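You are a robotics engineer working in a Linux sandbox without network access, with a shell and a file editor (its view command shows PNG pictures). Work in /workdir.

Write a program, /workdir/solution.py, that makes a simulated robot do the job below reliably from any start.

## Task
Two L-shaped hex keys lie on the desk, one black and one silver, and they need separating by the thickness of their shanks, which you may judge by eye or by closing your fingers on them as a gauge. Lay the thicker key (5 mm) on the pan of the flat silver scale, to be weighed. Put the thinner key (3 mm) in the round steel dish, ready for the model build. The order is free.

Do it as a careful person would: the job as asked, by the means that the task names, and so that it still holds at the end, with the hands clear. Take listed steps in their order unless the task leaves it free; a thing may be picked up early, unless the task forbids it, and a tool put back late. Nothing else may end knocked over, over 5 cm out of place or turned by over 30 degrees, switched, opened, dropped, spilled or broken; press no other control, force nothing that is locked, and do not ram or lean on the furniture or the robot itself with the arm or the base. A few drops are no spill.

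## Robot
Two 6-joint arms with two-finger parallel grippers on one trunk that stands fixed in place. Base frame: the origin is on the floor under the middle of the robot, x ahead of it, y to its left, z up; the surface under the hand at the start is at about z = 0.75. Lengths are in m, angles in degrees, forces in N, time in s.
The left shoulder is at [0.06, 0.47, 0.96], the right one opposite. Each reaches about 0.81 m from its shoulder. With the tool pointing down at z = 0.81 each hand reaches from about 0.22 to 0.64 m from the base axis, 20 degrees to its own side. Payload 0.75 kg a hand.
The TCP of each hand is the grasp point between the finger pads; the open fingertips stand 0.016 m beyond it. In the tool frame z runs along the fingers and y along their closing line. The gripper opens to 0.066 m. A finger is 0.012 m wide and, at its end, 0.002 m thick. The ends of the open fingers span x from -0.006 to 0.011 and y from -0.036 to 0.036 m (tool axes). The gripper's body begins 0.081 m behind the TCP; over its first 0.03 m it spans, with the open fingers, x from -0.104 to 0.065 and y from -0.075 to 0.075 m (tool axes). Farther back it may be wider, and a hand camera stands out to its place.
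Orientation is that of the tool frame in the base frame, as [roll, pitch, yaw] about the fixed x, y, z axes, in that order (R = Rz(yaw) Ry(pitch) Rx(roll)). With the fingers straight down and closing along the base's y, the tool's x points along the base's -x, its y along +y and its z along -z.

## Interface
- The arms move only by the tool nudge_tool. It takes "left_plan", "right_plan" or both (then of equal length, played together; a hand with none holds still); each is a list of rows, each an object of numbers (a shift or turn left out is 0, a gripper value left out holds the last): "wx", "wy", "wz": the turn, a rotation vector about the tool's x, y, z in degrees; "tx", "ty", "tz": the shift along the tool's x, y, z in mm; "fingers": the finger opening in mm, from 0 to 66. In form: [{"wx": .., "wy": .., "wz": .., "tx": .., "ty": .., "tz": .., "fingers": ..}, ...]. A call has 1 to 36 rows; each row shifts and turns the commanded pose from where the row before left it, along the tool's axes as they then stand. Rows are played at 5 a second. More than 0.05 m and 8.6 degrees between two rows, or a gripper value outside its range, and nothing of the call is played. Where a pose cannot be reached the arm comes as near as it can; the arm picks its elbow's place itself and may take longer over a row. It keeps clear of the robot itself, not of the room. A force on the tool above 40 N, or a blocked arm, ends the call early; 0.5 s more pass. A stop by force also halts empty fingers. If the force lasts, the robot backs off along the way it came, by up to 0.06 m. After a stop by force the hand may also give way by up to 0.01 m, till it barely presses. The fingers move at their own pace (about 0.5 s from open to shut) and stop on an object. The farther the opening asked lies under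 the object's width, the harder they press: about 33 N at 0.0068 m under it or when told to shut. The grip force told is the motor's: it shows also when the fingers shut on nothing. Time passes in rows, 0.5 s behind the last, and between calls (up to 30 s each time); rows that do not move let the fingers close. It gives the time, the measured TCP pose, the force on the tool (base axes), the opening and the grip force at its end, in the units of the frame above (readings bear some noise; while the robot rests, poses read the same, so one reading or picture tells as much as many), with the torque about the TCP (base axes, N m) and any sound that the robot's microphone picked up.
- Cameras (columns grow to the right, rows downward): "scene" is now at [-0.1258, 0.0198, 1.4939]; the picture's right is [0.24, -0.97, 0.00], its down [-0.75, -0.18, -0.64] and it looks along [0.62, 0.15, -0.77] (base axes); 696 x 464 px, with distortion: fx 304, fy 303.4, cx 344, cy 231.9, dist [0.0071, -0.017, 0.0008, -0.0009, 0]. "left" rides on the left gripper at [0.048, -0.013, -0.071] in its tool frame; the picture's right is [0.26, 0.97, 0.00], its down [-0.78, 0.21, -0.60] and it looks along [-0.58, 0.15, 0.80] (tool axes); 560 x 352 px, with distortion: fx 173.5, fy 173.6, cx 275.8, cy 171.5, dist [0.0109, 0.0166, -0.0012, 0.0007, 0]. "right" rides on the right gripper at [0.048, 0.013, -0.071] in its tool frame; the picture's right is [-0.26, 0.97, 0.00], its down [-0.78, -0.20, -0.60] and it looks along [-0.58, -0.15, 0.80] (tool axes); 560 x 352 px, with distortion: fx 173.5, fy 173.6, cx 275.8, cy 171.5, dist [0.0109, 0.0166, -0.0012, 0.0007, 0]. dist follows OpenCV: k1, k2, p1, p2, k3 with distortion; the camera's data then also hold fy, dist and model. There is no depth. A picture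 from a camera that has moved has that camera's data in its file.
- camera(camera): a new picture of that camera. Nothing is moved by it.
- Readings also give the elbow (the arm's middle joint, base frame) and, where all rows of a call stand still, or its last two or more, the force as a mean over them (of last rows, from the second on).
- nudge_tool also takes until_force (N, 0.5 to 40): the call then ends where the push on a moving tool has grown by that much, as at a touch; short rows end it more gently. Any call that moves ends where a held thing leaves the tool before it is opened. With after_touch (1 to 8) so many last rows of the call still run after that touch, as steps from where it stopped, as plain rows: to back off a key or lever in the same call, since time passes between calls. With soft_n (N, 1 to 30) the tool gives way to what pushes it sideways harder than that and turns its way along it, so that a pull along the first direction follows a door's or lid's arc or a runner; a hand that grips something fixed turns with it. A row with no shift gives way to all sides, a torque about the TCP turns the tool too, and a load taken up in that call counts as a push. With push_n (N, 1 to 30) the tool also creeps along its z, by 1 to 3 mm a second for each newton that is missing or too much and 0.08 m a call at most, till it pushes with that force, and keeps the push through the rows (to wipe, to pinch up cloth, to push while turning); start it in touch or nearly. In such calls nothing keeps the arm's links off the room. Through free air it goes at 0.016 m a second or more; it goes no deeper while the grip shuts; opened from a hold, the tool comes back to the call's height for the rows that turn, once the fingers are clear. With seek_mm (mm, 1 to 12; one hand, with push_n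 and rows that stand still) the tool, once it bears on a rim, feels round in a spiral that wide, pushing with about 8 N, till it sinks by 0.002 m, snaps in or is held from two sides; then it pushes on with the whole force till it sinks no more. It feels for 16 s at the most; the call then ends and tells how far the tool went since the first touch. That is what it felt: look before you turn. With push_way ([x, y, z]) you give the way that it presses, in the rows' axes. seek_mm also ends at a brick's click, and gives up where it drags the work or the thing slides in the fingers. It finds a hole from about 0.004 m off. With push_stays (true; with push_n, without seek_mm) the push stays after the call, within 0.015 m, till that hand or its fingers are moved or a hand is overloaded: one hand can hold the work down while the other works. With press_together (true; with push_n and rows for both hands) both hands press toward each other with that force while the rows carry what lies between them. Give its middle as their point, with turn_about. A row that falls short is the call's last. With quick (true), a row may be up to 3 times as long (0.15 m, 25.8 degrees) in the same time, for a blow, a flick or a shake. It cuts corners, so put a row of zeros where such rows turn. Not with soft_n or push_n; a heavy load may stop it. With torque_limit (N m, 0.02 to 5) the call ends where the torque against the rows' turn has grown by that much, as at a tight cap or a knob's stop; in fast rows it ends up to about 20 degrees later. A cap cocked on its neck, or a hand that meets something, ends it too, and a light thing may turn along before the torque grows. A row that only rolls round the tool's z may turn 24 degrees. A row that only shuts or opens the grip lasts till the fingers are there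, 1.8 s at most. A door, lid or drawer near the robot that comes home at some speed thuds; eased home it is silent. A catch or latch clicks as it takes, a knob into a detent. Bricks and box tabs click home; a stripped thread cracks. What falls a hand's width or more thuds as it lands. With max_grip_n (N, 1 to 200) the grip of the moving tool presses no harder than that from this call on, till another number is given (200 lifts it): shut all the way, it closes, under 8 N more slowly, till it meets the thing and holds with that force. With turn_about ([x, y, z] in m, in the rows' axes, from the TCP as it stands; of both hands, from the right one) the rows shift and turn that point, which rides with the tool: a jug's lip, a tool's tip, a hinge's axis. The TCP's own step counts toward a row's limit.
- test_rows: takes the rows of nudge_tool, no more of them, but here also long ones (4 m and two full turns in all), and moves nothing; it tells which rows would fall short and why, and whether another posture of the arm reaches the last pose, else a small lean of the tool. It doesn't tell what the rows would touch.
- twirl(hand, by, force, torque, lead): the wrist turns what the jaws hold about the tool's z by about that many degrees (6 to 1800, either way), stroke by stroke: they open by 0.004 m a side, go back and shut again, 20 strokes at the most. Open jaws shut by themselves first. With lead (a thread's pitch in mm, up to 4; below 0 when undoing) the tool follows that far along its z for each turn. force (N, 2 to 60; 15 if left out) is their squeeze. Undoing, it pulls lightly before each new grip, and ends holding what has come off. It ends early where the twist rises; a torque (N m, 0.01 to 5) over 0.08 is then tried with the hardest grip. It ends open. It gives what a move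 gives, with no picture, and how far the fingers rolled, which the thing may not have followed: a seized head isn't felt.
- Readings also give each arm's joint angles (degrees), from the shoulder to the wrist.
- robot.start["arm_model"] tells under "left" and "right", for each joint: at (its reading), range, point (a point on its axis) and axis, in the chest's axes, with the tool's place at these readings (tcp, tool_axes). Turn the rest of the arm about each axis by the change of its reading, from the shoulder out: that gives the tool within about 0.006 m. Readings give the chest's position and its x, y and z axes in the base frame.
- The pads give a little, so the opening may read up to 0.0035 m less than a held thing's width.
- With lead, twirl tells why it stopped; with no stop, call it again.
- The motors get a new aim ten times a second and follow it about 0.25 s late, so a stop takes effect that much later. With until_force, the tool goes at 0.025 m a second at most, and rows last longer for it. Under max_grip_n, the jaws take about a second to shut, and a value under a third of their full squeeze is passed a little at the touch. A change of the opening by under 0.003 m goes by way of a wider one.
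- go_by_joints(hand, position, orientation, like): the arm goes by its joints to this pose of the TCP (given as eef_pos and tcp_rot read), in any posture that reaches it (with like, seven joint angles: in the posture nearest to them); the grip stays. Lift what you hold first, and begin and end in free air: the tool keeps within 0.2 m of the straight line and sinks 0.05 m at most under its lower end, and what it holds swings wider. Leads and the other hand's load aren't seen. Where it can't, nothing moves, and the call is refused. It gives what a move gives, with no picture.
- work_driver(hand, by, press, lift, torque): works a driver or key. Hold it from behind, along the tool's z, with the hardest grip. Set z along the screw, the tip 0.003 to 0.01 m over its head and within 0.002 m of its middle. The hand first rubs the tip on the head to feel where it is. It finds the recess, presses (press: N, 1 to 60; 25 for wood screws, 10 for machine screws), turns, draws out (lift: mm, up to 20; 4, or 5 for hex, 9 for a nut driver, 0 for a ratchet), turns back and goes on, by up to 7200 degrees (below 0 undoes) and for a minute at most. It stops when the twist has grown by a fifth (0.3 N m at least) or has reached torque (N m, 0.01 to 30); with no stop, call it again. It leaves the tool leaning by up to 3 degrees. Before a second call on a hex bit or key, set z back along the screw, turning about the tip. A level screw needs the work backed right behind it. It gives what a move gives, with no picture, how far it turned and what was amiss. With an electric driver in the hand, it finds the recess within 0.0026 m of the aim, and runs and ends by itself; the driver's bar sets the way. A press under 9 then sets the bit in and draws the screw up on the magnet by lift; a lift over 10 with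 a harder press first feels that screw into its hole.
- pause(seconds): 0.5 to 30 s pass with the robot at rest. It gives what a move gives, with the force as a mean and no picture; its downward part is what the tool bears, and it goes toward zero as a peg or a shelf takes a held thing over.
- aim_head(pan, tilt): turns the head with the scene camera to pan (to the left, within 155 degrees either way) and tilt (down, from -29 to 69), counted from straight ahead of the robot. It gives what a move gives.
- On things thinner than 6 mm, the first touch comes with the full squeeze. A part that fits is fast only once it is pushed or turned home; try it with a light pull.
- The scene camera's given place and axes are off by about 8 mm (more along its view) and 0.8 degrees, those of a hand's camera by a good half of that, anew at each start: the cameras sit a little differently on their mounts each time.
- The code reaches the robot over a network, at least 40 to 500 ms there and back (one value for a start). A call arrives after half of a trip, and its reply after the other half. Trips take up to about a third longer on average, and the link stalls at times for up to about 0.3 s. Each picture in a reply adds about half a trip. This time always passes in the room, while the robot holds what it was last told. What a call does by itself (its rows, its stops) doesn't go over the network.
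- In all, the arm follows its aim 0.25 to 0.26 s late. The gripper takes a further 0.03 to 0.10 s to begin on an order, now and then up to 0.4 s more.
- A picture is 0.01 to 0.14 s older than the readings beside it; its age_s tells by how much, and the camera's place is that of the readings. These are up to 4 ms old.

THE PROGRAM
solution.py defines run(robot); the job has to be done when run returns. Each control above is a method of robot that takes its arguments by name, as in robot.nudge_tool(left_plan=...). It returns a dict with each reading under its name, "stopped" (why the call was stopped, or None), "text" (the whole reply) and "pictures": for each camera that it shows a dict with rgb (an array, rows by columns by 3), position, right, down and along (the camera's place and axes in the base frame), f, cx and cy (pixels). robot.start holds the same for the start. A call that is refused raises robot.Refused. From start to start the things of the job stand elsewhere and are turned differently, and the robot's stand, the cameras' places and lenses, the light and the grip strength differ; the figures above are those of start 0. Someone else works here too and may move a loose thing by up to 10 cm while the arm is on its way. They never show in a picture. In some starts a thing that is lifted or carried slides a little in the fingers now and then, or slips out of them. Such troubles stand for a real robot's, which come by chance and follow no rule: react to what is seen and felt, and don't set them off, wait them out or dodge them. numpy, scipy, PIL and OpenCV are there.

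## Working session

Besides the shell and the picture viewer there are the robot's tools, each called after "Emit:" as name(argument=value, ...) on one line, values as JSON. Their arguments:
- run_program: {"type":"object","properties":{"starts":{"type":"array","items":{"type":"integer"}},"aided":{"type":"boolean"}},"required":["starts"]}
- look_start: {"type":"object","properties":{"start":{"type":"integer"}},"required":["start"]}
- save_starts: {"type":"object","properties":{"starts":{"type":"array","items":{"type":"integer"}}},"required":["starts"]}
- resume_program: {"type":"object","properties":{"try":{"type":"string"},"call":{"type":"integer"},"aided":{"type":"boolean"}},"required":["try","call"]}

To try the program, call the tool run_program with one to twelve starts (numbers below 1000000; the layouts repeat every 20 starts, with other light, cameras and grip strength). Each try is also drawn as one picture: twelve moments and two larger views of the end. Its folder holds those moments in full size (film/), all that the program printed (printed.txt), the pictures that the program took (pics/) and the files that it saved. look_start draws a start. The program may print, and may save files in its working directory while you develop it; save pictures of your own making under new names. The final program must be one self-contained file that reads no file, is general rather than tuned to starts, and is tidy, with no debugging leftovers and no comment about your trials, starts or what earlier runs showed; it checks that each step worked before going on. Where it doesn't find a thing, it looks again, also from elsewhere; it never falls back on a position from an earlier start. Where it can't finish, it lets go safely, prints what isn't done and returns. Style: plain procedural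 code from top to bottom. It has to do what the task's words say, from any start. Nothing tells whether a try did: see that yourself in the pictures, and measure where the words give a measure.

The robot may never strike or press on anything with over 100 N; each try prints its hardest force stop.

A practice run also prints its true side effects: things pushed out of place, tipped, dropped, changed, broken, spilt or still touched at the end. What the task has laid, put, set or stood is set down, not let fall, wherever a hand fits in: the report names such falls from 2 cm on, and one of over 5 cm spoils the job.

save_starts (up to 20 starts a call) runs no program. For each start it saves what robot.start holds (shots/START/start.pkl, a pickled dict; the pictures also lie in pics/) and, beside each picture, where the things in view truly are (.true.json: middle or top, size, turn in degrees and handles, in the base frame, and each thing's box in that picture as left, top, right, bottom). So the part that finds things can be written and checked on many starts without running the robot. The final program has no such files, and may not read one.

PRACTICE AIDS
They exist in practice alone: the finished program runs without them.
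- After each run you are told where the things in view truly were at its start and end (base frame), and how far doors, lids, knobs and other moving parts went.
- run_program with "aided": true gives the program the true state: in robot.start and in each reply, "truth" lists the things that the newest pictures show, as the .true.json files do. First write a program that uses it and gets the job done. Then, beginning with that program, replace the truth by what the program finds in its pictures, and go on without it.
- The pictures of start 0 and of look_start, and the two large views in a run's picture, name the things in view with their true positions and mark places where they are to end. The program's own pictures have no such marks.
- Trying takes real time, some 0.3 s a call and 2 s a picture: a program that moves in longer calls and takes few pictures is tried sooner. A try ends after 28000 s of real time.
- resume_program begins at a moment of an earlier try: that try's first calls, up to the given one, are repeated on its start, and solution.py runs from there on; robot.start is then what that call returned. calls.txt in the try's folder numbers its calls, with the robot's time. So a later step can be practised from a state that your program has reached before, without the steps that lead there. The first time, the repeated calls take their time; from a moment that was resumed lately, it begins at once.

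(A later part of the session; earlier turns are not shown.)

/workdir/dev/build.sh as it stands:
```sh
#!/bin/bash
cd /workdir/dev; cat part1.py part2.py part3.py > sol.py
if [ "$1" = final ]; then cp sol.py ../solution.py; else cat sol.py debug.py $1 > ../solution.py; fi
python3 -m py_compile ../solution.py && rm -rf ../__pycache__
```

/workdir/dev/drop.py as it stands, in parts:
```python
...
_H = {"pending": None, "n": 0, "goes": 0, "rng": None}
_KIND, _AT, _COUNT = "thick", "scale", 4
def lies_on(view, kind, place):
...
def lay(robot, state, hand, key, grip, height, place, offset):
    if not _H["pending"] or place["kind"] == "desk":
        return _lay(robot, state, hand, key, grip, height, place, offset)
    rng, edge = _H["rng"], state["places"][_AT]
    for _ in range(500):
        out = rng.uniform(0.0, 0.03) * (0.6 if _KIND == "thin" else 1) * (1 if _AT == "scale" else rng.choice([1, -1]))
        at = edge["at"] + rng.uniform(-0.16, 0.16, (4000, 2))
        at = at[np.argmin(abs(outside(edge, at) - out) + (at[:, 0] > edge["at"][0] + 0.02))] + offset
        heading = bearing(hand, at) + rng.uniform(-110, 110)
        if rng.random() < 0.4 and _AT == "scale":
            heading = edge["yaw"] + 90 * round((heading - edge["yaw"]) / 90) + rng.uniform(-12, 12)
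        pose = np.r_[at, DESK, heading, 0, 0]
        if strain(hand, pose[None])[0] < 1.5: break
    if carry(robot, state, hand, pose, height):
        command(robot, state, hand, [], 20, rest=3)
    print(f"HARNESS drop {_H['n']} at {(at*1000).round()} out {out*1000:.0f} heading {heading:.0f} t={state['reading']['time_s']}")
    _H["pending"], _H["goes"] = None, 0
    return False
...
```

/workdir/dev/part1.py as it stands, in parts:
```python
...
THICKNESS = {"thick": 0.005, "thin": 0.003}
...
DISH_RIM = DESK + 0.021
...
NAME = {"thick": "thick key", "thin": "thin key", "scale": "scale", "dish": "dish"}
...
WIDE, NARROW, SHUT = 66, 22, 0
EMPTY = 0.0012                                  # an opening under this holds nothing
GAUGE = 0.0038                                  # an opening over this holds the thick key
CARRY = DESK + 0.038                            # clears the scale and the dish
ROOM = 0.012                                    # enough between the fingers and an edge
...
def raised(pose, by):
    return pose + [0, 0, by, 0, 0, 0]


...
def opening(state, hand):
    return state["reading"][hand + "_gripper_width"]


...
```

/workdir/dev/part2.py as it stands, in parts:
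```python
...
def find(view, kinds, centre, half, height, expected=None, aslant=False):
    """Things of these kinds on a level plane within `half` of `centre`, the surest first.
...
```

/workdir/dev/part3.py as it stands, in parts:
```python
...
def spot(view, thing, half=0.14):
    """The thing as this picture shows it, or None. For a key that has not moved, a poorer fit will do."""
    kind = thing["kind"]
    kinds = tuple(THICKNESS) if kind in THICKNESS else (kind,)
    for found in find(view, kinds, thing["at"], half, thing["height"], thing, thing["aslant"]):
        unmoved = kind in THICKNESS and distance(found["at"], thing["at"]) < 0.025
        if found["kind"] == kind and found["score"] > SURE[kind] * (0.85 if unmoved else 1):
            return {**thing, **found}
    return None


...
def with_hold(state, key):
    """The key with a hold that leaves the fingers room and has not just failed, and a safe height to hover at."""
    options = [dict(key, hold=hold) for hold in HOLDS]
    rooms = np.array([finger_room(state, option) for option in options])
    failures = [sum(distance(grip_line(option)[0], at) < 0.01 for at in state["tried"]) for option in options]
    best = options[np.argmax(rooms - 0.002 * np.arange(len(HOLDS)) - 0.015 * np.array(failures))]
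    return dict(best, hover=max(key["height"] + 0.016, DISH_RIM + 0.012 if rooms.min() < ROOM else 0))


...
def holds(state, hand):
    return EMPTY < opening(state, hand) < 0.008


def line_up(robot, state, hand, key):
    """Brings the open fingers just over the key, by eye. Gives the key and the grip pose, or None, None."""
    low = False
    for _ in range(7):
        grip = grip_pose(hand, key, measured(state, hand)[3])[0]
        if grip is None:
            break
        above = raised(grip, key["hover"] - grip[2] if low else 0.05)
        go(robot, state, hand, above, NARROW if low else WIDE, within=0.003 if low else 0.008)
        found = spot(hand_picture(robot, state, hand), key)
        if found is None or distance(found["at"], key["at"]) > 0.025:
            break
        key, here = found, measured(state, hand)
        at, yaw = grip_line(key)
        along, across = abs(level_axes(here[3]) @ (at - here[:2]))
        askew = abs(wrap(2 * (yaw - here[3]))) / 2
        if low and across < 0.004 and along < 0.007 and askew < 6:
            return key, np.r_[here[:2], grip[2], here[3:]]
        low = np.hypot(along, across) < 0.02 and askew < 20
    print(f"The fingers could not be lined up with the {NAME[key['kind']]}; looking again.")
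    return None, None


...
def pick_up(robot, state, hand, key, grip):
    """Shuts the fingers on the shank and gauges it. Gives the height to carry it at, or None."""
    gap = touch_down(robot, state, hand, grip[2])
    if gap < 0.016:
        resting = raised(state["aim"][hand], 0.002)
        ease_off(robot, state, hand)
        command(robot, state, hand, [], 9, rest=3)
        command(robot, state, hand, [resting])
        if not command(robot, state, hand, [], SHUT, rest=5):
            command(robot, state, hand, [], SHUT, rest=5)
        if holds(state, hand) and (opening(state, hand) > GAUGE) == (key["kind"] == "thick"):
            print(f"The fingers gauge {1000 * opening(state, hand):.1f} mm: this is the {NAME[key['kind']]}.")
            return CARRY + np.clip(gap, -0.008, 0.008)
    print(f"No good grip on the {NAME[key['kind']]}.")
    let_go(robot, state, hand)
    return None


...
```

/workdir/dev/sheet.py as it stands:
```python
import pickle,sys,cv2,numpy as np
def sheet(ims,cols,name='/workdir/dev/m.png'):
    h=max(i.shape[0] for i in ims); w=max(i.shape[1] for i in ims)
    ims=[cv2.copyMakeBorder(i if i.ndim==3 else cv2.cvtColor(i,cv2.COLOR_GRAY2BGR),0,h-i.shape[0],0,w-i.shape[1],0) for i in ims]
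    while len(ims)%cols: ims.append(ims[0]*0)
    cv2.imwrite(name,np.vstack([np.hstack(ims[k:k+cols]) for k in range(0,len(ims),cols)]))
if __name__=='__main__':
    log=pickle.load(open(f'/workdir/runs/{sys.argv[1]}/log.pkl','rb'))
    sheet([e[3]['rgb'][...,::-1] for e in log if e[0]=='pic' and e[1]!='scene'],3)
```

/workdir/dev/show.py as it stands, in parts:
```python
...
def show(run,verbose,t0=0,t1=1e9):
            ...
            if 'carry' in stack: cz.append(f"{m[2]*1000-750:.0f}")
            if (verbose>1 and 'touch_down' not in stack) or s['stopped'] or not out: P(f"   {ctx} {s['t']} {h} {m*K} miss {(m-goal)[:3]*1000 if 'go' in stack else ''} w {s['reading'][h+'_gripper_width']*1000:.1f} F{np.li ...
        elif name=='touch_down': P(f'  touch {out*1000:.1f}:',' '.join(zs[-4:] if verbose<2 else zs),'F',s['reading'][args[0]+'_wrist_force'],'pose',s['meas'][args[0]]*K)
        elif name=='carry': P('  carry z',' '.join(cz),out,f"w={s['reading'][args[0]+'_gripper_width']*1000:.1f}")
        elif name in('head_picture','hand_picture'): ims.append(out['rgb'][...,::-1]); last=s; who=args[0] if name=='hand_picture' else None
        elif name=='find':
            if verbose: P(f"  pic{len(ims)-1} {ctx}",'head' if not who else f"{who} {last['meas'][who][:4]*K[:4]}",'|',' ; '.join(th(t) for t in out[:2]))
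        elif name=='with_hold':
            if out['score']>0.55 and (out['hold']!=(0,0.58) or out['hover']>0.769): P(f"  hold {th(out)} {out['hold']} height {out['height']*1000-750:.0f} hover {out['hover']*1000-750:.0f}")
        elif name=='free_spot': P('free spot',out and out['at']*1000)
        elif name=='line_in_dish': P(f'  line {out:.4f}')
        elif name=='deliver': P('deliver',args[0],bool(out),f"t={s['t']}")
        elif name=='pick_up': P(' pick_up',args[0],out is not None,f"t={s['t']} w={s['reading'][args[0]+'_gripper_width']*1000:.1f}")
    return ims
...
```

View /workdir/dev/m.png

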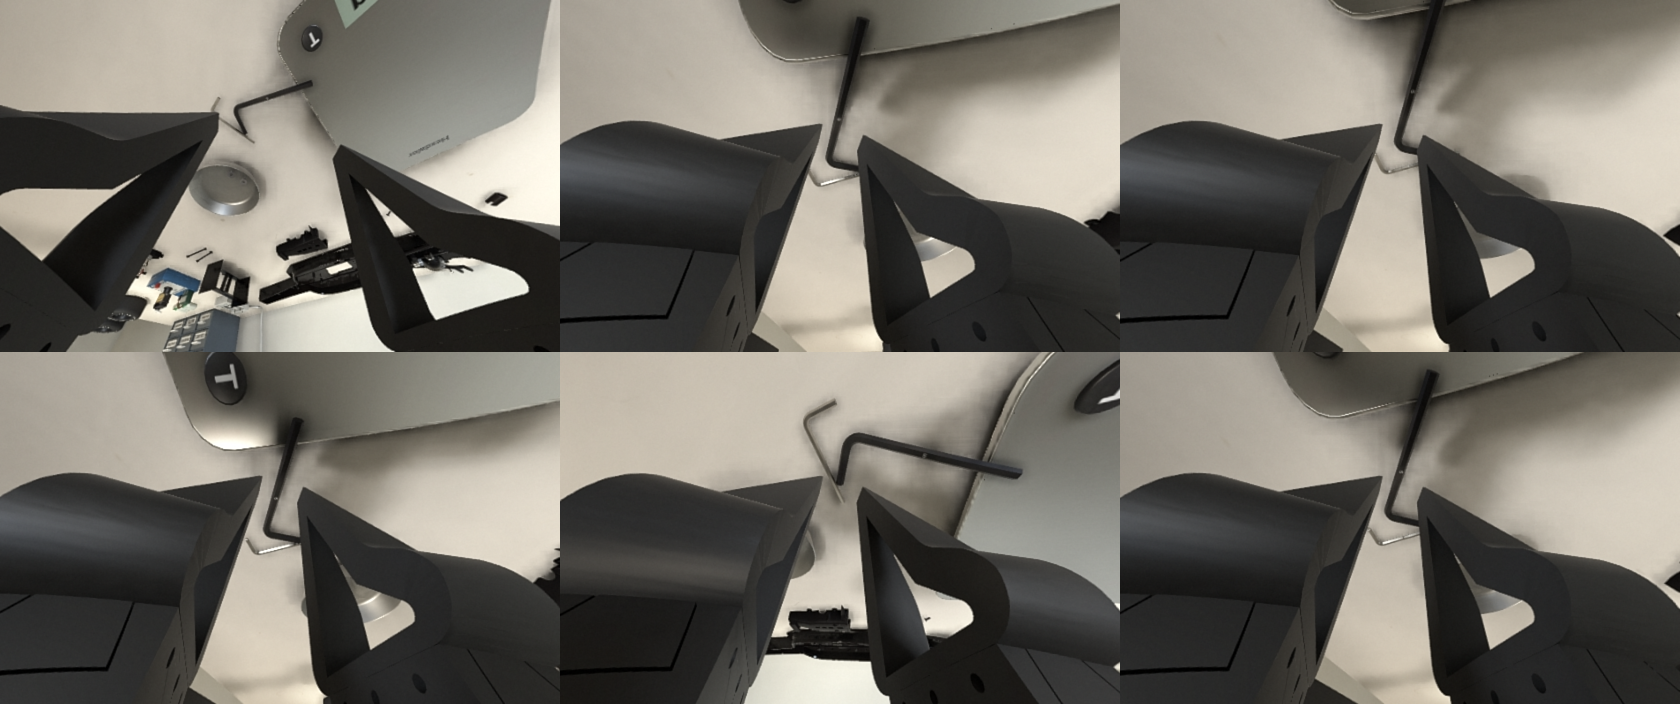

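```bash
cd /workdir/dev; python3 - <<'EOF'
import pickle,glob,numpy as np
W=[]
for f in sorted(glob.glob('/workdir/runs/0*/log.pkl')):
    try: log=pickle.load(open(f,'rb'))
    except Exception: continue
    for e in log:
        if isinstance(e,tuple) and e[0]=='out' and e[1]=='command' and e[4]:
            h=e[2][0]; r=e[4]['reading']
            if r[h+'_gripper_width']<0.0017: W.append((f.split('/')[-2],round(r[h+'_gripper_width']*1000,1)))
import collections
print(collections.Counter(W))
EOF
python3 - <<'EOF'
s=open('/workdir/dev/part3.py').read()
s=s.replace('''    kinds = tuple(THICKNESS) if kind in THICKNESS else (kind,)
    for found in find(view, kinds, thing["at"]''','''    kinds = tuple(THICKNESS) if kind in THICKNESS and thing["far"] else (kind,)
    for found in find(view, kinds, thing["at"]''')
s=s.replace('''has not just failed, and a safe height to hover at."""''','''has not just failed, and whether it is at an edge."""''')
s=s.replace('''    return dict(best, hover=max(key["height"] + 0.016, DISH_RIM + 0.012 if rooms.min() < ROOM else 0))''','''    return dict(best, at_edge=rooms.min() < ROOM)''')
s=s.replace('''        above = raised(grip, key["hover"] - grip[2] if low else 0.05)
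''','''        hover = max(0.018, DISH_RIM + 0.012 - grip[2] if key["at_edge"] else 0)
        above = raised(grip, hover if low else 0.05)
''')
s=s.replace('''        if holds(state, hand) and (opening(state, hand) > GAUGE) == (key["kind"] == "thick"):
            print(f"The fingers gauge {1000 * opening(state, hand):.1f} mm: this is the {NAME[key['kind']]}.")
''','''        # A key propped on an edge sits deeper in the pads, where they are no gauge.
        if holds(state, hand) and (key["at_edge"] or (opening(state, hand) > GAUGE) == (key["kind"] == "thick")):
            print(f"Holding the {NAME[key['kind']]}; the fingers read {1000 * opening(state, hand):.1f} mm.")
''')
open('/workdir/dev/part3.py','w').write(s)
s=open('/workdir/dev/part1.py').read()
s=s.replace("GAUGE = 0.0038","GAUGE = 0.0034")
open('/workdir/dev/part1.py','w').write(s)
s=open('/workdir/dev/show.py').read()
s=s.replace("out['hover']>0.769","out.get('at_edge')").replace(" hover {out['hover']*1000-750:.0f}"," edge {out.get('at_edge')}")
open('/workdir/dev/show.py','w').write(s)
EOF
python3 show.py 011_start52 0 - | cut -c1-150
```

```text
Counter({('005_start5', 0.0): 7, ('009_start24', 0.0): 6, ('007_start21', 0.0): 5, ('011_start46', 0.0): 5, ('010_start48', 0.0): 3, ('010_start51', 0.0): 3})
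  touch -0.6: 751.8/8 749.5/8 749.5/11 749.4/14 F [2.6, -3.8, 17.4] pose [344.   73.8 749.4   4.3   0.1  -0.1]
 pick_up left True t=28.4 w=4.8
  carry z 37 36 38 36 True w=4.8
deliver thick False t=37.6
  hold thick 0.83 (418,25) 98 (0, 0.38) height 2 edge None
  touch -0.3: 752.2/8 749.9/9 749.8/12 749.7/14 F [-2.8, 3.0, 12.5] pose [418.6   9.1 749.7 -86.5   0.6  -6. ]
 pick_up left True t=70.3 w=4.5
  carry z 37 40 41 43 36 True w=4.5
  touch -0.6: 769.9/9 768.6/11 767.5/13 767.4/16 F [-5.3, 4.0, 11.1] pose [563.4 132.  767.4  15.1   8.2  -8.9]
deliver thick False t=94.1
deliver thick True t=100.2
  touch 1.1: 773.0/9 769.3/8 769.2/11 769.1/14 F [-6.3, 3.5, 10.1] pose [549.6 126.8 769.1  15.6   9.1   0.1]
 pick_up left True t=124.4 w=4.8
  carry z 39 43 42 43 True w=4.8
deliver thick False t=133.0
  touch -1.0: 752.1/7 749.2/7 749.1/10 749.0/13 F [1.4, -0.7, 19.0] pose [388.5 221.9 749.   46.    0.2  -0.1]
 pick_up left True t=162.4 w=4.8
  carry z 36 35 35 33 32 True w=4.8
  touch -0.8: 769.8/5 767.8/6 767.3/8 767.2/11 F [-13.9, 8.2, 7.5] pose [546.1 128.3 767.2  35.4   5.1  -8.4]
deliver thick False t=184.5
deliver thick True t=190.4
  touch 1.5: 772.9/7 770.2/7 769.5/9 769.5/12 F [-6.3, 4.0, 10.8] pose [548.5 125.3 769.5  36.1   9.6   1.7]
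 pick_up left True t=215.6 w=4.8
  carry z 32 41 41 41 41 True w=4.8
deliver thick False t=225.3
  hold thick 0.85 (439,211) -132 (0, 0.16) height 7 edge None
  touch -5.7: 752.2/7 749.3/7 749.3/10 749.2/13 F [-1.0, 1.8, 17.1] pose [465.8 227.7 749.2  42.2  -0.2  -0.5]
 pick_up left True t=257.9 w=4.5
  carry z 23 30 30 29 27 28 27 32 True w=3.9
  touch 4.7: 774.4/8 772.9/9 772.6/12 772.7/15 F [-5.2, 5.9, 11.0] pose [ 536.3   90.1  772.7 -114.3   11.6   -4.8]
deliver thick False t=286.8
deliver thick True t=294.3
  touch 1.3: 775.1/8 769.0/4 769.0/7 768.6/10 F [1.7, -1.1, 8.0] pose [ 551.5  128.7  768.6 -116.3    3.6   -5.7]
 pick_up left True t=317.7 w=4.8
  carry z 34 38 39 40 True w=4.8
deliver thick False t=326.1
  touch -0.4: 753.8/8 750.6/8 749.7/10 749.6/13 F [-1.6, 2.9, 14.0] pose [354.6  27.  749.6 -51.6  -0.1   0.3]
 pick_up left True t=352.9 w=4.8
  carry z 32 32 34 36 34 True w=4.8
  touch -1.0: 770.5/7 768.5/8 767.1/9 767.0/12 F [-7.4, 5.7, 10.0] pose [541.5 116.7 767.   24.    4.3 -11.4]
deliver thick False t=375.0
deliver thick True t=381.1
```

```bash
cd /workdir/dev; python3 - <<'EOF'
s=open('/workdir/dev/part3.py').read()
s=s.replace('''            return CARRY + np.clip(gap, -0.008, 0.008)''','''            return CARRY + np.clip(gap, 0 if key["at_edge"] else -0.008, 0.008)''')
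open('/workdir/dev/part3.py','w').write(s)
s=open('/workdir/dev/part1.py').read()
s=s.replace("EMPTY = 0.0012","EMPTY = 0.0005")
open('/workdir/dev/part1.py','w').write(s)
EOF
sed -e 's/"thick", "scale", 4/"thin", "dish", 5/' drop.py > drop_thin.py; sed -e 's/"thick", "scale", 4/"thick", "dish", 4/' drop.py > drop_thickdish.py; sed -i -e 's/"thick", "scale", 4/"thick", "scale", 6/' -e 's/rng.uniform(0.0, 0.03)/rng.uniform(0.0, 0.02)/' drop.py; ./build.sh drop.py
```

```text
(no output)
```

Emit:
run_program(starts=[69,65,70], aided=true)

```text
start 69: the program ran to its end; ended at 809 s after 628 calls; force stops 0; side effects: scale was pushed out of place; picture: runs/012_start69/film.png
truly, at the start (base frame, m): 5 mm black hex key middle [0.316, 0.273, 0.752], turned -46.0 degrees; parts scale pan top [0.508, 0.17, 0.768], turned -90.0 degrees; 3 mm silver hex key middle [0.419, 0.004, 0.751], turned 13.0 degrees; steel parts dish middle [0.482, -0.082, 0.76], turned -67.0 degrees; steel washer middle [0.469, -0.059, 0.755], turned -27.0 degrees; steel washer middle [0.49, -0.055, 0.755], turned -68.0 degrees; parts scale tare button middle [0.404, 0.115, 0.769], slid to -0.0 (shut 0.0, open 0.002); small screwdriver middle [0.585, 0.414, 0.758], turned 7.0 degrees; parts scale middle [0.49, 0.17, 0.759], turned -90.0 degrees; thread lock tube middle [0.679, 0.338, 0.756], turned 39.0 degrees; art brush middle [0.615, 0.53, 0.755], turned 2.0 degrees; drive shaft middle [0.578, -0.29, 0.753], turned -94.0 degrees; art brush middle [0.6, 0.558, 0.755], turned -1.0 degrees; hub carrier middle [0.518, -0.364, 0.766], turned -70.0 degrees; drive shaft middle [0.6, -0.29, 0.753], turned -84.0 degrees; gearbox cover middle [0.688, -0.082, 0.761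], turned 176.0 degrees
truly, at the end (base frame, m): 5 mm black hex key middle [0.66, 0.176, 0.77], turned 58.0 degrees; parts scale pan top [0.652, 0.18, 0.768], turned -71.0 degrees; 3 mm silver hex key middle [0.419, 0.004, 0.751], turned 13.0 degrees; steel parts dish middle [0.482, -0.082, 0.76], turned -67.0 degrees; hub carrier middle [0.517, -0.411, 0.766], turned -120.0 degrees; hub carrier middle [0.518, -0.364, 0.766], turned -70.0 degrees; model shock absorber middle [0.517, -0.465, 0.757], turned -90.0 degrees; model shock absorber middle [0.517, -0.5, 0.757], turned -90.0 degrees; shock absorber rod middle [0.542, -0.465, 0.757], slid to -0.0 (shut 0.0, open 0.011); small screwdriver middle [0.585, 0.414, 0.758], turned 7.0 degrees; tester knob middle [0.62, -0.445, 0.782], turned to 45.0 degrees (shut 0.0, open 135.0); drive shaft middle [0.578, -0.29, 0.753], turned -94.0 degrees; servo tester middle [0.631, -0.445, 0.763], turned -90.0 degrees; drive shaft middle [0.6, -0.29, 0.753], turned -84.0 degrees; art brush middle [0.6, 0.558, 0.755], turned -1.0 degrees; narrow model wheel middle [0.525, -0.685, 0.771], turned -40.0 degrees
truly, parts that move: parts scale tare button slides from 0 (shut) to 2 (open) mm: -0 at the start, -0 to -0 on the way, -0 at the end; shock absorber rod slides from 0 (shut) to 11 (open) mm: -0 at the start, -0 to -0 on the way, -0 at the end; tester switch slides from 0 (shut) to 10 (open) mm: 0 at the start, 0 to 0 on the way, 0 at the end; tester knob turns from 0 (shut) to 135 (open) degrees: 45 at the start, 45 to 45 on the way, 45 at the end; right suspension arm turns from 0 (shut) to 22 (open) degrees: -0 at the start, -0 to -0 on the way, -0 at the end; crown gear turns from 0 (shut) to 360 (open) degrees: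 -0 at the start, -0 to -0 on the way, -0 at the end; left suspension arm turns from 0 (shut) to 22 (open) degrees: -0 at the start, -0 to -0 on the way, -0 at the end; pinion shaft turns from 0 (shut) to 360 (open) degrees: -0 at the start, -0 to -0 on the way, -0 at the end
The fingers could not be lined up with the thick key; looking again.
Holding the thick key; the fingers read 4.8 mm.
HARNESS drop 0 at [445.  73.] out 6 heading -110 t=48.6
Holding the thick key; the fingers read 4.8 mm.
HARNESS recovered in 1 goes t=114.0
Holding the thick key; the fingers read 4.8 mm.
HARNESS drop 1 at [355. 199.] out 17 heading -108 t=143.9
No good grip on the thick key.
Holding the thick key; the fingers read 4.8 mm.
Holding the thick key; the fingers read 4.8 mm.
HARNESS recovered in 3 goes t=317.4
The fingers could not be lined up with the thick key; looking again.
The fingers could not be lined up with the thick key; looking again.
The fingers could not be lined up with the thick key; looking again.
The fingers could not be lined up with the thick key; looking again.
Holding the thick key; the fingers read 4.2 mm.
HARNESS drop 2 at [536. 231.] out 1 heading -79 t=397.2
Holding the thick key; the fingers read 4.8 mm.
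HARNESS recovered in 2 goes t=456.8
Holding the thick key; the fingers read 4.2 mm.
HARNESS drop 3 at [495. 194.] out 9 heading -76 t=494.9
Holding the thick key; the fingers read 3.8 mm.
HARNESS recovered in 1 goes t=561.6
The fingers could not be lined up with the thick key; looking again.
The fingers could not be lined up with the thick key; looking again.
The fingers could not be lined up with the thick key; looking again.
The fingers could not be lined up with the thick key; looking again.
Holding the thick key; the fingers read 4.5 mm.
HARNESS drop 4 at [567. 246.] out 0 heading 11 t=634.4
Holding the thick key; the fingers read 4.8 mm.
HARNESS recovered in 2 goes t=699.3
The fingers could not be lined up with the thick key; looking again.
Holding the thick key; the fingers read 4.2 mm.
HARNESS drop 5 at [509. 139.] out 17 heading -54 t=747.7
Holding the thick key; the fingers read 4.8 mm.
HARNESS recovered in 1 goes t=809.0

start 65: the program ran to its end; ended at 369 s after 247 calls; force stops 0; side effects: 5 mm black hex key was let fall 4 cm into its place; picture: runs/012_start65/film.png
truly, at the start (base frame, m): 5 mm black hex key middle [0.411, 0.042, 0.752], turned 50.0 degrees; parts scale pan top [0.608, 0.07, 0.768], turned -90.0 degrees; 3 mm silver hex key middle [0.462, -0.268, 0.751], turned 165.0 degrees; steel parts dish middle [0.475, -0.126, 0.76], turned -140.0 degrees; steel washer middle [0.503, -0.126, 0.755], turned -140.0 degrees; steel washer middle [0.493, -0.107, 0.755], turned -100.0 degrees; parts scale tare button middle [0.504, 0.015, 0.769], slid to -0.0 (shut 0.0, open 0.002); parts scale middle [0.59, 0.07, 0.759], turned -90.0 degrees; hub carrier middle [0.618, -0.464, 0.766], turned -70.0 degrees; drive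 shaft middle [0.678, -0.39, 0.753], turned -94.0 degrees
truly, at the end (base frame, m): 5 mm black hex key middle [0.513, 0.139, 0.752], turned -149.0 degrees; parts scale pan top [0.608, 0.07, 0.768], turned -90.0 degrees; 3 mm silver hex key middle [0.462, -0.268, 0.751], turned 165.0 degrees; steel parts dish middle [0.475, -0.126, 0.76], turned -140.0 degrees; parts scale tare button middle [0.504, 0.015, 0.769], slid to -0.0 (shut 0.0, open 0.002); parts scale middle [0.59, 0.07, 0.759], turned -90.0 degrees; small screwdriver middle [0.685, 0.314, 0.758], turned 7.0 degrees; steel washer middle [0.493, -0.107, 0.755], turned -100.0 degrees; steel washer middle [0.503, -0.126, 0.755], turned -140.0 degrees; white cap middle [0.76, 0.261, 0.758], turned 39.0 degrees; drive cup middle [0.854, 0.132, 0.756], turned 47.0 degrees; art brush middle [0.715, 0.43, 0.755], turned 2.0 degrees; art brush middle [0.7, 0.458, 0.755], turned -1.0 degrees; hub carrier middle [0.618, -0.464, 0.766], turned -70.0 degrees; hub carrier middle [0.617, -0.512, 0.766], turned -120.0 degrees; right suspension arm middle [0.892, 0.019, 0.779], turned to -0.0 degrees (shut 0.0, open 22.0)
truly, parts that move: parts scale tare button slides from 0 (shut) to 2 (open) mm: -0 at the start, -0 to -0 on the way, -0 at the end; shock absorber rod slides from 0 (shut) to 11 (open) mm: -0 at the start, -0 to -0 on the way, -0 at the end; right suspension arm turns from 0 (shut) to 22 (open) degrees: -0 at the start, -0 to -0 on the way, -0 at the end; crown gear turns from 0 (shut) to 360 (open) degrees: -0 at the start, -0 to -0 on the way, -0 at the end
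Holding the thick key; the fingers read 4.8 mm.
HARNESS drop 0 at [469.  85.] out 7 heading -8 t=44.0
Holding the thick key; the fingers read 3.0 mm.
HARNESS recovered in 1 goes t=104.3
The fingers could not be lined up with the thick key; looking again.
The fingers could not be lined up with the thick key; looking again.
The fingers could not be lined up with the thick key; looking again.
The fingers could not be lined up with the thick key; looking again.
Holding the thick key; the fingers read 4.1 mm.
HARNESS drop 1 at [468. 114.] out 17 heading -31 t=175.8
The fingers could not be lined up with the thick key; looking again.
No good grip on the thick key.
The fingers could not be lined up with the thick key; looking again.
The fingers could not be lined up with the thick key; looking again.
The fingers could not be lined up with the thick key; looking again.
The fingers could not be lined up with the thick key; looking again.
HARNESS stuck

start 70: the program ran to its end; ended at 938 s after 782 calls; force stops 0; side effects: none; picture: runs/012_start70/film.png
truly, at the start (base frame, m): 5 mm black hex key middle [0.326, -0.023, 0.752], turned -90.0 degrees; parts scale pan top [0.479, -0.239, 0.768], turned -135.0 degrees; 3 mm silver hex key middle [0.257, -0.279, 0.751], turned -51.0 degrees; steel parts dish middle [0.262, -0.432, 0.76], turned -179.0 degrees; steel washer middle [0.288, -0.429, 0.755], turned -139.0 degrees; steel washer middle [0.284, -0.45, 0.755], turned -180.0 degrees; parts scale tare button middle [0.367, -0.204, 0.769], slid to -0.0 (shut 0.0, open 0.002); gearbox cover middle [0.429, -0.544, 0.761], turned 131.0 degrees; parts scale middle [0.467, -0.226, 0.759], turned -135.0 degrees; drive shaft middle [0.219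, -0.629, 0.753], turned -129.0 degrees; model rear wing middle [0.276, -0.7, 0.781], turned -51.0 degrees; right suspension arm middle [0.644, -0.476, 0.779], turned to -0.0 degrees (shut 0.0, open 22.0); model car chassis middle [0.546, -0.646, 0.766], turned 136.0 degrees; small screwdriver middle [0.707, -0.121, 0.758], turned -38.0 degrees; crown gear middle [0.68, -0.517, 0.782], turned to -0.0 degrees (shut 0.0, open 360.0); drive cup middle [0.697, -0.369, 0.756], turned 2.0 degrees
truly, at the end (base frame, m): 5 mm black hex key middle [0.504, -0.235, 0.77], turned 74.0 degrees; parts scale pan top [0.48, -0.238, 0.768], turned -135.0 degrees; 3 mm silver hex key middle [0.257, -0.279, 0.751], turned -51.0 degrees; steel parts dish middle [0.262, -0.432, 0.76], turned -179.0 degrees; steel washer middle [0.288, -0.429, 0.755], turned -139.0 degrees; steel washer middle [0.284, -0.45, 0.755], turned -180.0 degrees; gearbox cover middle [0.429, -0.544, 0.761], turned 131.0 degrees; drive shaft middle [0.204, -0.614, 0.753], turned -139.0 degrees; parts scale tare button middle [0.367, -0.203, 0.769], slid to -0.0 (shut 0.0, open 0.002); drive shaft middle [0.219, -0.629, 0.753], turned -129.0 degrees; model rear wing middle [0.276, -0.7, 0.781], turned -51.0 degrees; parts scale middle [0.467, -0.226, 0.759], turned -135.0 degrees; right suspension arm middle [0.644, -0.476, 0.779], turned to -0.0 degrees (shut 0.0, open 22.0); model car chassis middle [0.546, -0.646, 0.766], turned 136.0 degrees; nine volt battery middle [0.17, -0.776, 0.778], turned -135.0 degrees; crown gear middle [0.68, -0.517, 0.782], turned to -0.0 degrees (shut 0.0, open 360.0)
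truly, parts that move: parts scale tare button slides from 0 (shut) to 2 (open) mm: -0 at the start, -0 to -0 on the way, -0 at the end; right suspension arm turns from 0 (shut) to 22 (open) degrees: -0 at the start, -0 to -0 on the way, -0 at the end; crown gear turns from 0 (shut) to 360 (open) degrees: -0 at the start, -0 to -0 on the way, -0 at the end; left suspension arm turns from 0 (shut) to 22 (open) degrees: -0 at the start, -0 to -0 on the way, -0 at the end; tester knob turns from 0 (shut) to 135 (open) degrees: 45 at the start, 45 to 45 on the way, 45 at the end; pinion shaft turns from 0 (shut) to 360 (open) degrees: -0 at the start, -0 to -0 on the way, -0 at the end
The fingers could not be lined up with the thick key; looking again.
Holding the thick key; the fingers read 4.6 mm.
The key slipped from the fingers.
HARNESS drop 0 at [ 400. -140.] out 2 heading 14 t=47.9
Holding the thick key; the fingers read 4.6 mm.
The key slipped from the fingers.
Holding the thick key; the fingers read 4.8 mm.
The key slipped from the fingers.
Holding the thick key; the fingers read 4.6 mm.
HARNESS recovered in 3 goes t=165.6
Holding the thick key; the fingers read 4.6 mm.
HARNESS drop 1 at [ 398. -125.] out 9 heading 142 t=199.0
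Holding the thick key; the fingers read 4.1 mm.
HARNESS recovered in 1 goes t=256.9
Holding the thick key; the fingers read 4.8 mm.
HARNESS drop 2 at [ 354. -156.] out 17 heading -55 t=288.1
The thick key is not to be seen.
The thick key is not to be seen.
Holding the thick key; the fingers read 2.6 mm.
Holding the thick key; the fingers read 4.8 mm.
HARNESS recovered in 4 goes t=558.0
Holding the thick key; the fingers read 4.6 mm.
HARNESS drop 3 at [ 350. -242.] out 4 heading 36 t=589.9
Holding the thick key; the fingers read 2.4 mm.
HARNESS recovered in 1 goes t=647.6
Holding the thick key; the fingers read 4.8 mm.
HARNESS drop 4 at [440. -78.] out 13 heading 0 t=686.2
Holding the thick key; the fingers read 4.8 mm.
HARNESS recovered in 1 goes t=745.0
Holding the thick key; the fingers read 4.8 mm.
The key slipped from the fingers.
HARNESS drop 5 at [ 358. -165.] out 7 heading 55 t=783.0
The fingers could not be lined up with the thick key; looking again.
The fingers could not be lined up with the thick key; looking again.
The fingers could not be lined up with the thick key; looking again.
The fingers could not be lined up with the thick key; looking again.
Holding the thick key; the fingers read 4.6 mm.
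HARNESS recovered in 5 goes t=937.9
```

```bash
cd /workdir/dev; python3 show.py 012_start69 1 - 143 400 | grep -v "lies_on head | $" | cut -c1-150
```

```text
deliver thick False t=143.9
  pic18 deliver head | scale 0.36 (491,183) -0
  pic18 deliver head | thick 0.79 (366,218) -102 ; thin 0.71 (418,5) -168
  pic18 deliver head | thick 0.82 (363,217) -102
  hold thick 0.82 (363,217) -102 (0, 0.58) height 7 edge True
  pic19 deliver left [353.2 228.3 875.8 -39.5] | thick 0.79 (368,212) -97 ; thin 0.37 (389,135) 91
  pic20 line_up left [368.  209.1 803.5 -96.5] | thick 0.79 (367,210) -96
  pic21 line_up left [366.3 203.3 781.3 -96.5] | thick 0.80 (366,210) -97 ; thick 0.42 (397,163) 170
  touch 6.2: 763.2/5 761.9/7 761.4/9 761.1/12 F [-1.0, 0.6, 17.9] pose [364.9 202.3 761.1 -96.4   0.    0.1]
 pick_up left False t=176.1 w=13.1
deliver thick False t=176.1
  pic22 deliver head | scale 0.35 (491,183) -1
  pic22 deliver head | thick 0.83 (363,219) -102 ; thin 0.71 (418,5) -167
  pic22 deliver head | thick 0.89 (361,219) -101
  hold thick 0.89 (361,219) -101 (0, 0.78) height 6 edge True
  pic23 deliver left [351.4 230.2 871.4 -39.6] | thick 0.77 (365,212) -96 ; thin 0.37 (390,136) 92
  pic24 line_up left [360.9 191.6 800.8 -95.7] | thick 0.78 (362,210) -95
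  pic25 line_up left [359.9 185.1 781.6 -95.1] | thick 0.78 (362,209) -96
  touch -3.5: 752.4/4 750.2/5 750.1/8 750.1/11 F [-4.5, 6.2, 22.0] pose [357.7 187.5 750.1 -95.1   0.1   0.3]
 pick_up left True t=206.8 w=4.8
  carry z 34 34 34 35 True w=4.5
  pic26 lay head | 
  touch -18.0: 753.5/9 750.1/8 750.0/11 750.0/14 F [-5.3, 1.4, 15.1] pose [508.4 149.2 750.  -73.2   0.4  -0.3]
  carry z 39 43 44 40 True w=4.5
  touch 0.2: 752.6/7 750.2/7 750.4/11 750.2/13 F [-6.3, 5.2, 20.3] pose [364.4 182.7 750.2 -95.1   1.2  -0.4]
deliver thick False t=256.2
  pic27 deliver head | scale 0.31 (634,185) 19
  pic27 deliver head | thick 0.88 (368,216) -101 ; thin 0.71 (418,5) -168
  pic28 deliver left [354.3 225.2 874.4 -39.2] | thick 0.91 (371,208) -96 ; thin 0.38 (398,161) 174
  pic29 line_up left [373.1 204.5 801.7 -95.6] | thick 0.92 (369,205) -96
  pic30 line_up left [366.2 198.6 766.4 -95.5] | thick 0.85 (369,206) -96
  touch 0.2: 754.0/4 750.8/4 750.2/6 750.2/9 F [-5.2, 6.4, 17.4] pose [364.3 199.  750.2 -95.6  -0.3   0.4]
 pick_up left True t=283.1 w=4.8
  carry z 36 37 36 32 37 33 40 True w=4.8
  pic31 lay head | scale 0.18 (635,188) 21
  touch 0.6: 772.2/4 769.3/4 768.8/6 768.6/9 F [-3.9, 1.4, 7.8] pose [ 638.8  180.   768.6 -116.2   20.2   -9.7]
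deliver thick False t=309.6
  pic32 deliver head | scale 0.30 (633,186) 19
  pic32 lies_on head | thick 0.81 (646,199) -123 ; thick 0.37 (662,139) 156
deliver thick True t=317.4
  pic33 deliver head | scale 0.30 (633,186) 19
  pic33 deliver head | thick 0.81 (666,205) -123 ; thin 0.72 (418,5) -168
  pic33 deliver head | thick 0.81 (647,200) -123
  pic34 deliver left [604.6 221.4 890.5 -24.5] | thick 0.85 (645,188) -116 ; thick 0.44 (662,125) 145
deliver thick False t=324.9
  pic35 deliver head | scale 0.30 (633,186) 19
  pic35 deliver head | thick 0.81 (666,204) -123 ; thin 0.71 (418,5) -168
  pic35 deliver head | thick 0.81 (646,200) -123
  hold thick 0.81 (646,200) -123 (0, 0.38) height 20 edge False
  pic36 deliver left [605.6 220.6 889.9 -24.3] | thick 0.86 (645,188) -116 ; thick 0.44 (662,126) 146
deliver thick False t=334.5
  pic37 deliver head | scale 0.30 (634,186) 19
  pic37 deliver head | thick 0.81 (666,205) -122 ; thin 0.71 (418,5) -167
  pic37 deliver head | thick 0.82 (647,200) -122
  hold thick 0.82 (647,200) -122 (0, 0.78) height 20 edge False
  pic38 deliver left [604.9 223.  890.6 -24.3] | thick 0.85 (645,188) -116 ; thick 0.47 (662,127) 147
deliver thick False t=344.2
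  pic39 deliver head | scale 0.30 (633,186) 19
  pic39 deliver head | thick 0.81 (665,204) -122 ; thin 0.71 (418,5) -168
  pic39 deliver head | thick 0.82 (646,200) -122
  hold thick 0.82 (646,200) -122 (0, 0.16) height 20 edge False
  pic40 deliver left [608.9 221.9 888.8 -24.1] | thick 0.86 (645,188) -116 ; thick 0.47 (663,124) 146
deliver thick False t=353.9
  pic41 deliver head | scale 0.30 (633,186) 19
  pic41 deliver head | thick 0.81 (666,204) -123 ; thin 0.71 (418,5) -167
  pic41 deliver head | thick 0.82 (647,200) -123
  hold thick 0.82 (647,200) -123 (1, 0.7) height 20 edge False
  pic42 deliver left [606.4 221.6 888.5 -24.3] | thick 0.86 (645,188) -116 ; thick 0.46 (662,127) 146
  pic43 line_up left [641.3 142.2 823.6 -26.1] | thick 0.89 (639,184) -115
  pic44 line_up left [637.5 135.  785.5 -27.2] | thick 0.88 (638,184) -115 ; thick 0.30 (657,126) 148
  touch 1.7: 775.3/5 770.7/3 769.7/5 769.7/8 F [-2.8, 2.5, 8.1] pose [640.9 134.6 769.7 -27.4  21.9 -11.2]
 pick_up left True t=384.8 w=4.2
  carry z 33 50 48 42 43 47 43 True w=4.2
deliver thick False t=397.2
```

```bash
cd /workdir/dev; python3 show.py 012_start69 2 19,21,23,25,26,28 200 232 | cut -c1-170; python3 - <<'EOF'
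import pickle,numpy as np
log=pickle.load(open('/workdir/runs/012_start69/log.pkl','rb')); stack=[]
for e in log:
    if e[0]=='in': stack.append(e[1]); continue
    stack.pop(); _,name,args,out,s=e
    if name=='command' and 200<s['t']<220:
        r=s['reading']; print(s['t'], r['left_wrist_force'], r['left_ft_torque'], r['text'][-150:].replace('\n',' ') if 'sound' in r['text'] else '')
    if s and s.get('truth') and 195<s['t']<232 and name in('hand_picture','head_picture'):
        print(s['t'],[(o['name'],o['centre'],o.get('size')) for o in s['truth'] if 'scale' in o['name'] or '5 mm' in o['name']])
EOF
```

```text
  touch -3.5: 778.4/6 774.3/5 771.1/5 767.3/4 765.8/6 762.7/6 759.9/6 756.4/5 752.4/4 750.2/5 750.1/8 750.1/11 F [-4.5, 6.2, 22.0] pose [357.7 187.5 750.1 -95.1   0.1   0
   pick_up 202.8 left [357.6 187.3 750.2 -95.1   0.1   0.2] miss  w 23.0 F8 lags [ 1.4 -0.5] 
   pick_up 204.0 left [359.3 185.4 750.4 -95.1   0.6  -0.3] miss  w 8.3 F2 lags [ 1.4 -0.5] 
   pick_up 205.0 left [359.6 185.4 750.4 -95.1   0.7  -0.4] miss  w 8.3 F16 lags [ 1.4 -0.5] 
   pick_up 206.8 left [359.  185.3 750.3 -95.1   0.5  -0.1] miss  w 4.8 F19 lags [ 1.4 -0.5] 
 pick_up left True t=206.8 w=4.8
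   carry 208.5 left [356.9 188.5 784.  -95.3   0.2   0.4] miss [-2.1  3.1 -4. ] w 4.5 F11 lags [ 1.4 -0.5] 
   carry 210.5 left [402.2 174.1 783.5 -88.8  -0.2   0.4] miss [-5.9  0.8 -4.5] w 4.5 F18 lags [ 1.7 -0.5] 
   carry 212.3 left [451.4 160.4 783.9 -81.4  -0.1   0.6] miss [-5.8 -0.9 -4.1] w 4.5 F22 lags [ 1.7 -0.3] 
   carry 214.1 left [501.8 147.8 785.3 -74.3  -0.1   0.5] miss [-4.4 -1.5 -2.7] w 4.5 F27 lags [ 1.7 -0.2] 
  carry z 34 34 34 35 True w=4.5
  pic26 lay head | 
   set_down 217.2 left [502.5 147.7 780.8 -74.2  -0.4   0.7] miss [-3.8 -1.6 -5.2] w 4.5 F27 lags [ 1.7 -0.2] 
   set_down 218.3 left [504.5 149.6 780.1 -73.7  -0.3   0.5] miss [-1.8  0.3 -5.9] w 4.5 F25 lags [ 1.7 -0.2] 
   set_down 219.5 left [505.2 150.5 782.8 -73.3  -0.2   0.1] miss [-1.1  1.2 -3.2] w 4.5 F25 lags [ 2.3 -0.2] 
  touch -18.0: 780.3/2 776.6/2 772.1/0 769.9/1 769.0/3 767.6/5 765.0/5 763.1/6 761.8/8 759.1/8 756.3/8 753.5/9 750.1/8 750.0/11 750.0/14 F [-5.3, 1.4, 15.1] pose [508.4 1
200.5 [0.5, 1.1, 9.2] [0.31, 0.38, 0.01] 
201.3 [0.0, 0.2, 14.3] [0.44, 0.53, 0.06] 
202.0 [-4.5, 6.2, 22.0] [0.55, 0.64, 0.09] 
202.8 [-2.0, 2.9, 7.2] [0.16, 0.13, 0.02] 
204.0 [1.2, -1.6, 0.8] [0.28, 0.31, 0.03] 
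205.0 [1.1, 0.5, 15.8] [0.4, 0.45, 0.09] 
206.8 [-8.0, 9.1, 14.1] [-0.35, -0.25, 0.06] 
208.5 [-1.2, -1.0, -11.2] [-0.31, -0.2, 0.01] 
210.5 [-14.7, 11.1, 0.2] [-0.23, -0.23, -0.09] 
212.3 [-18.2, 12.6, -1.5] [-0.31, -0.16, -0.08] 
214.1 [-22.4, 14.4, -0.5] [-0.17, -0.31, -0.09] Traceback (most recent call last):
  File "<stdin>", line 9, in <module>
KeyError: 'centre'
```

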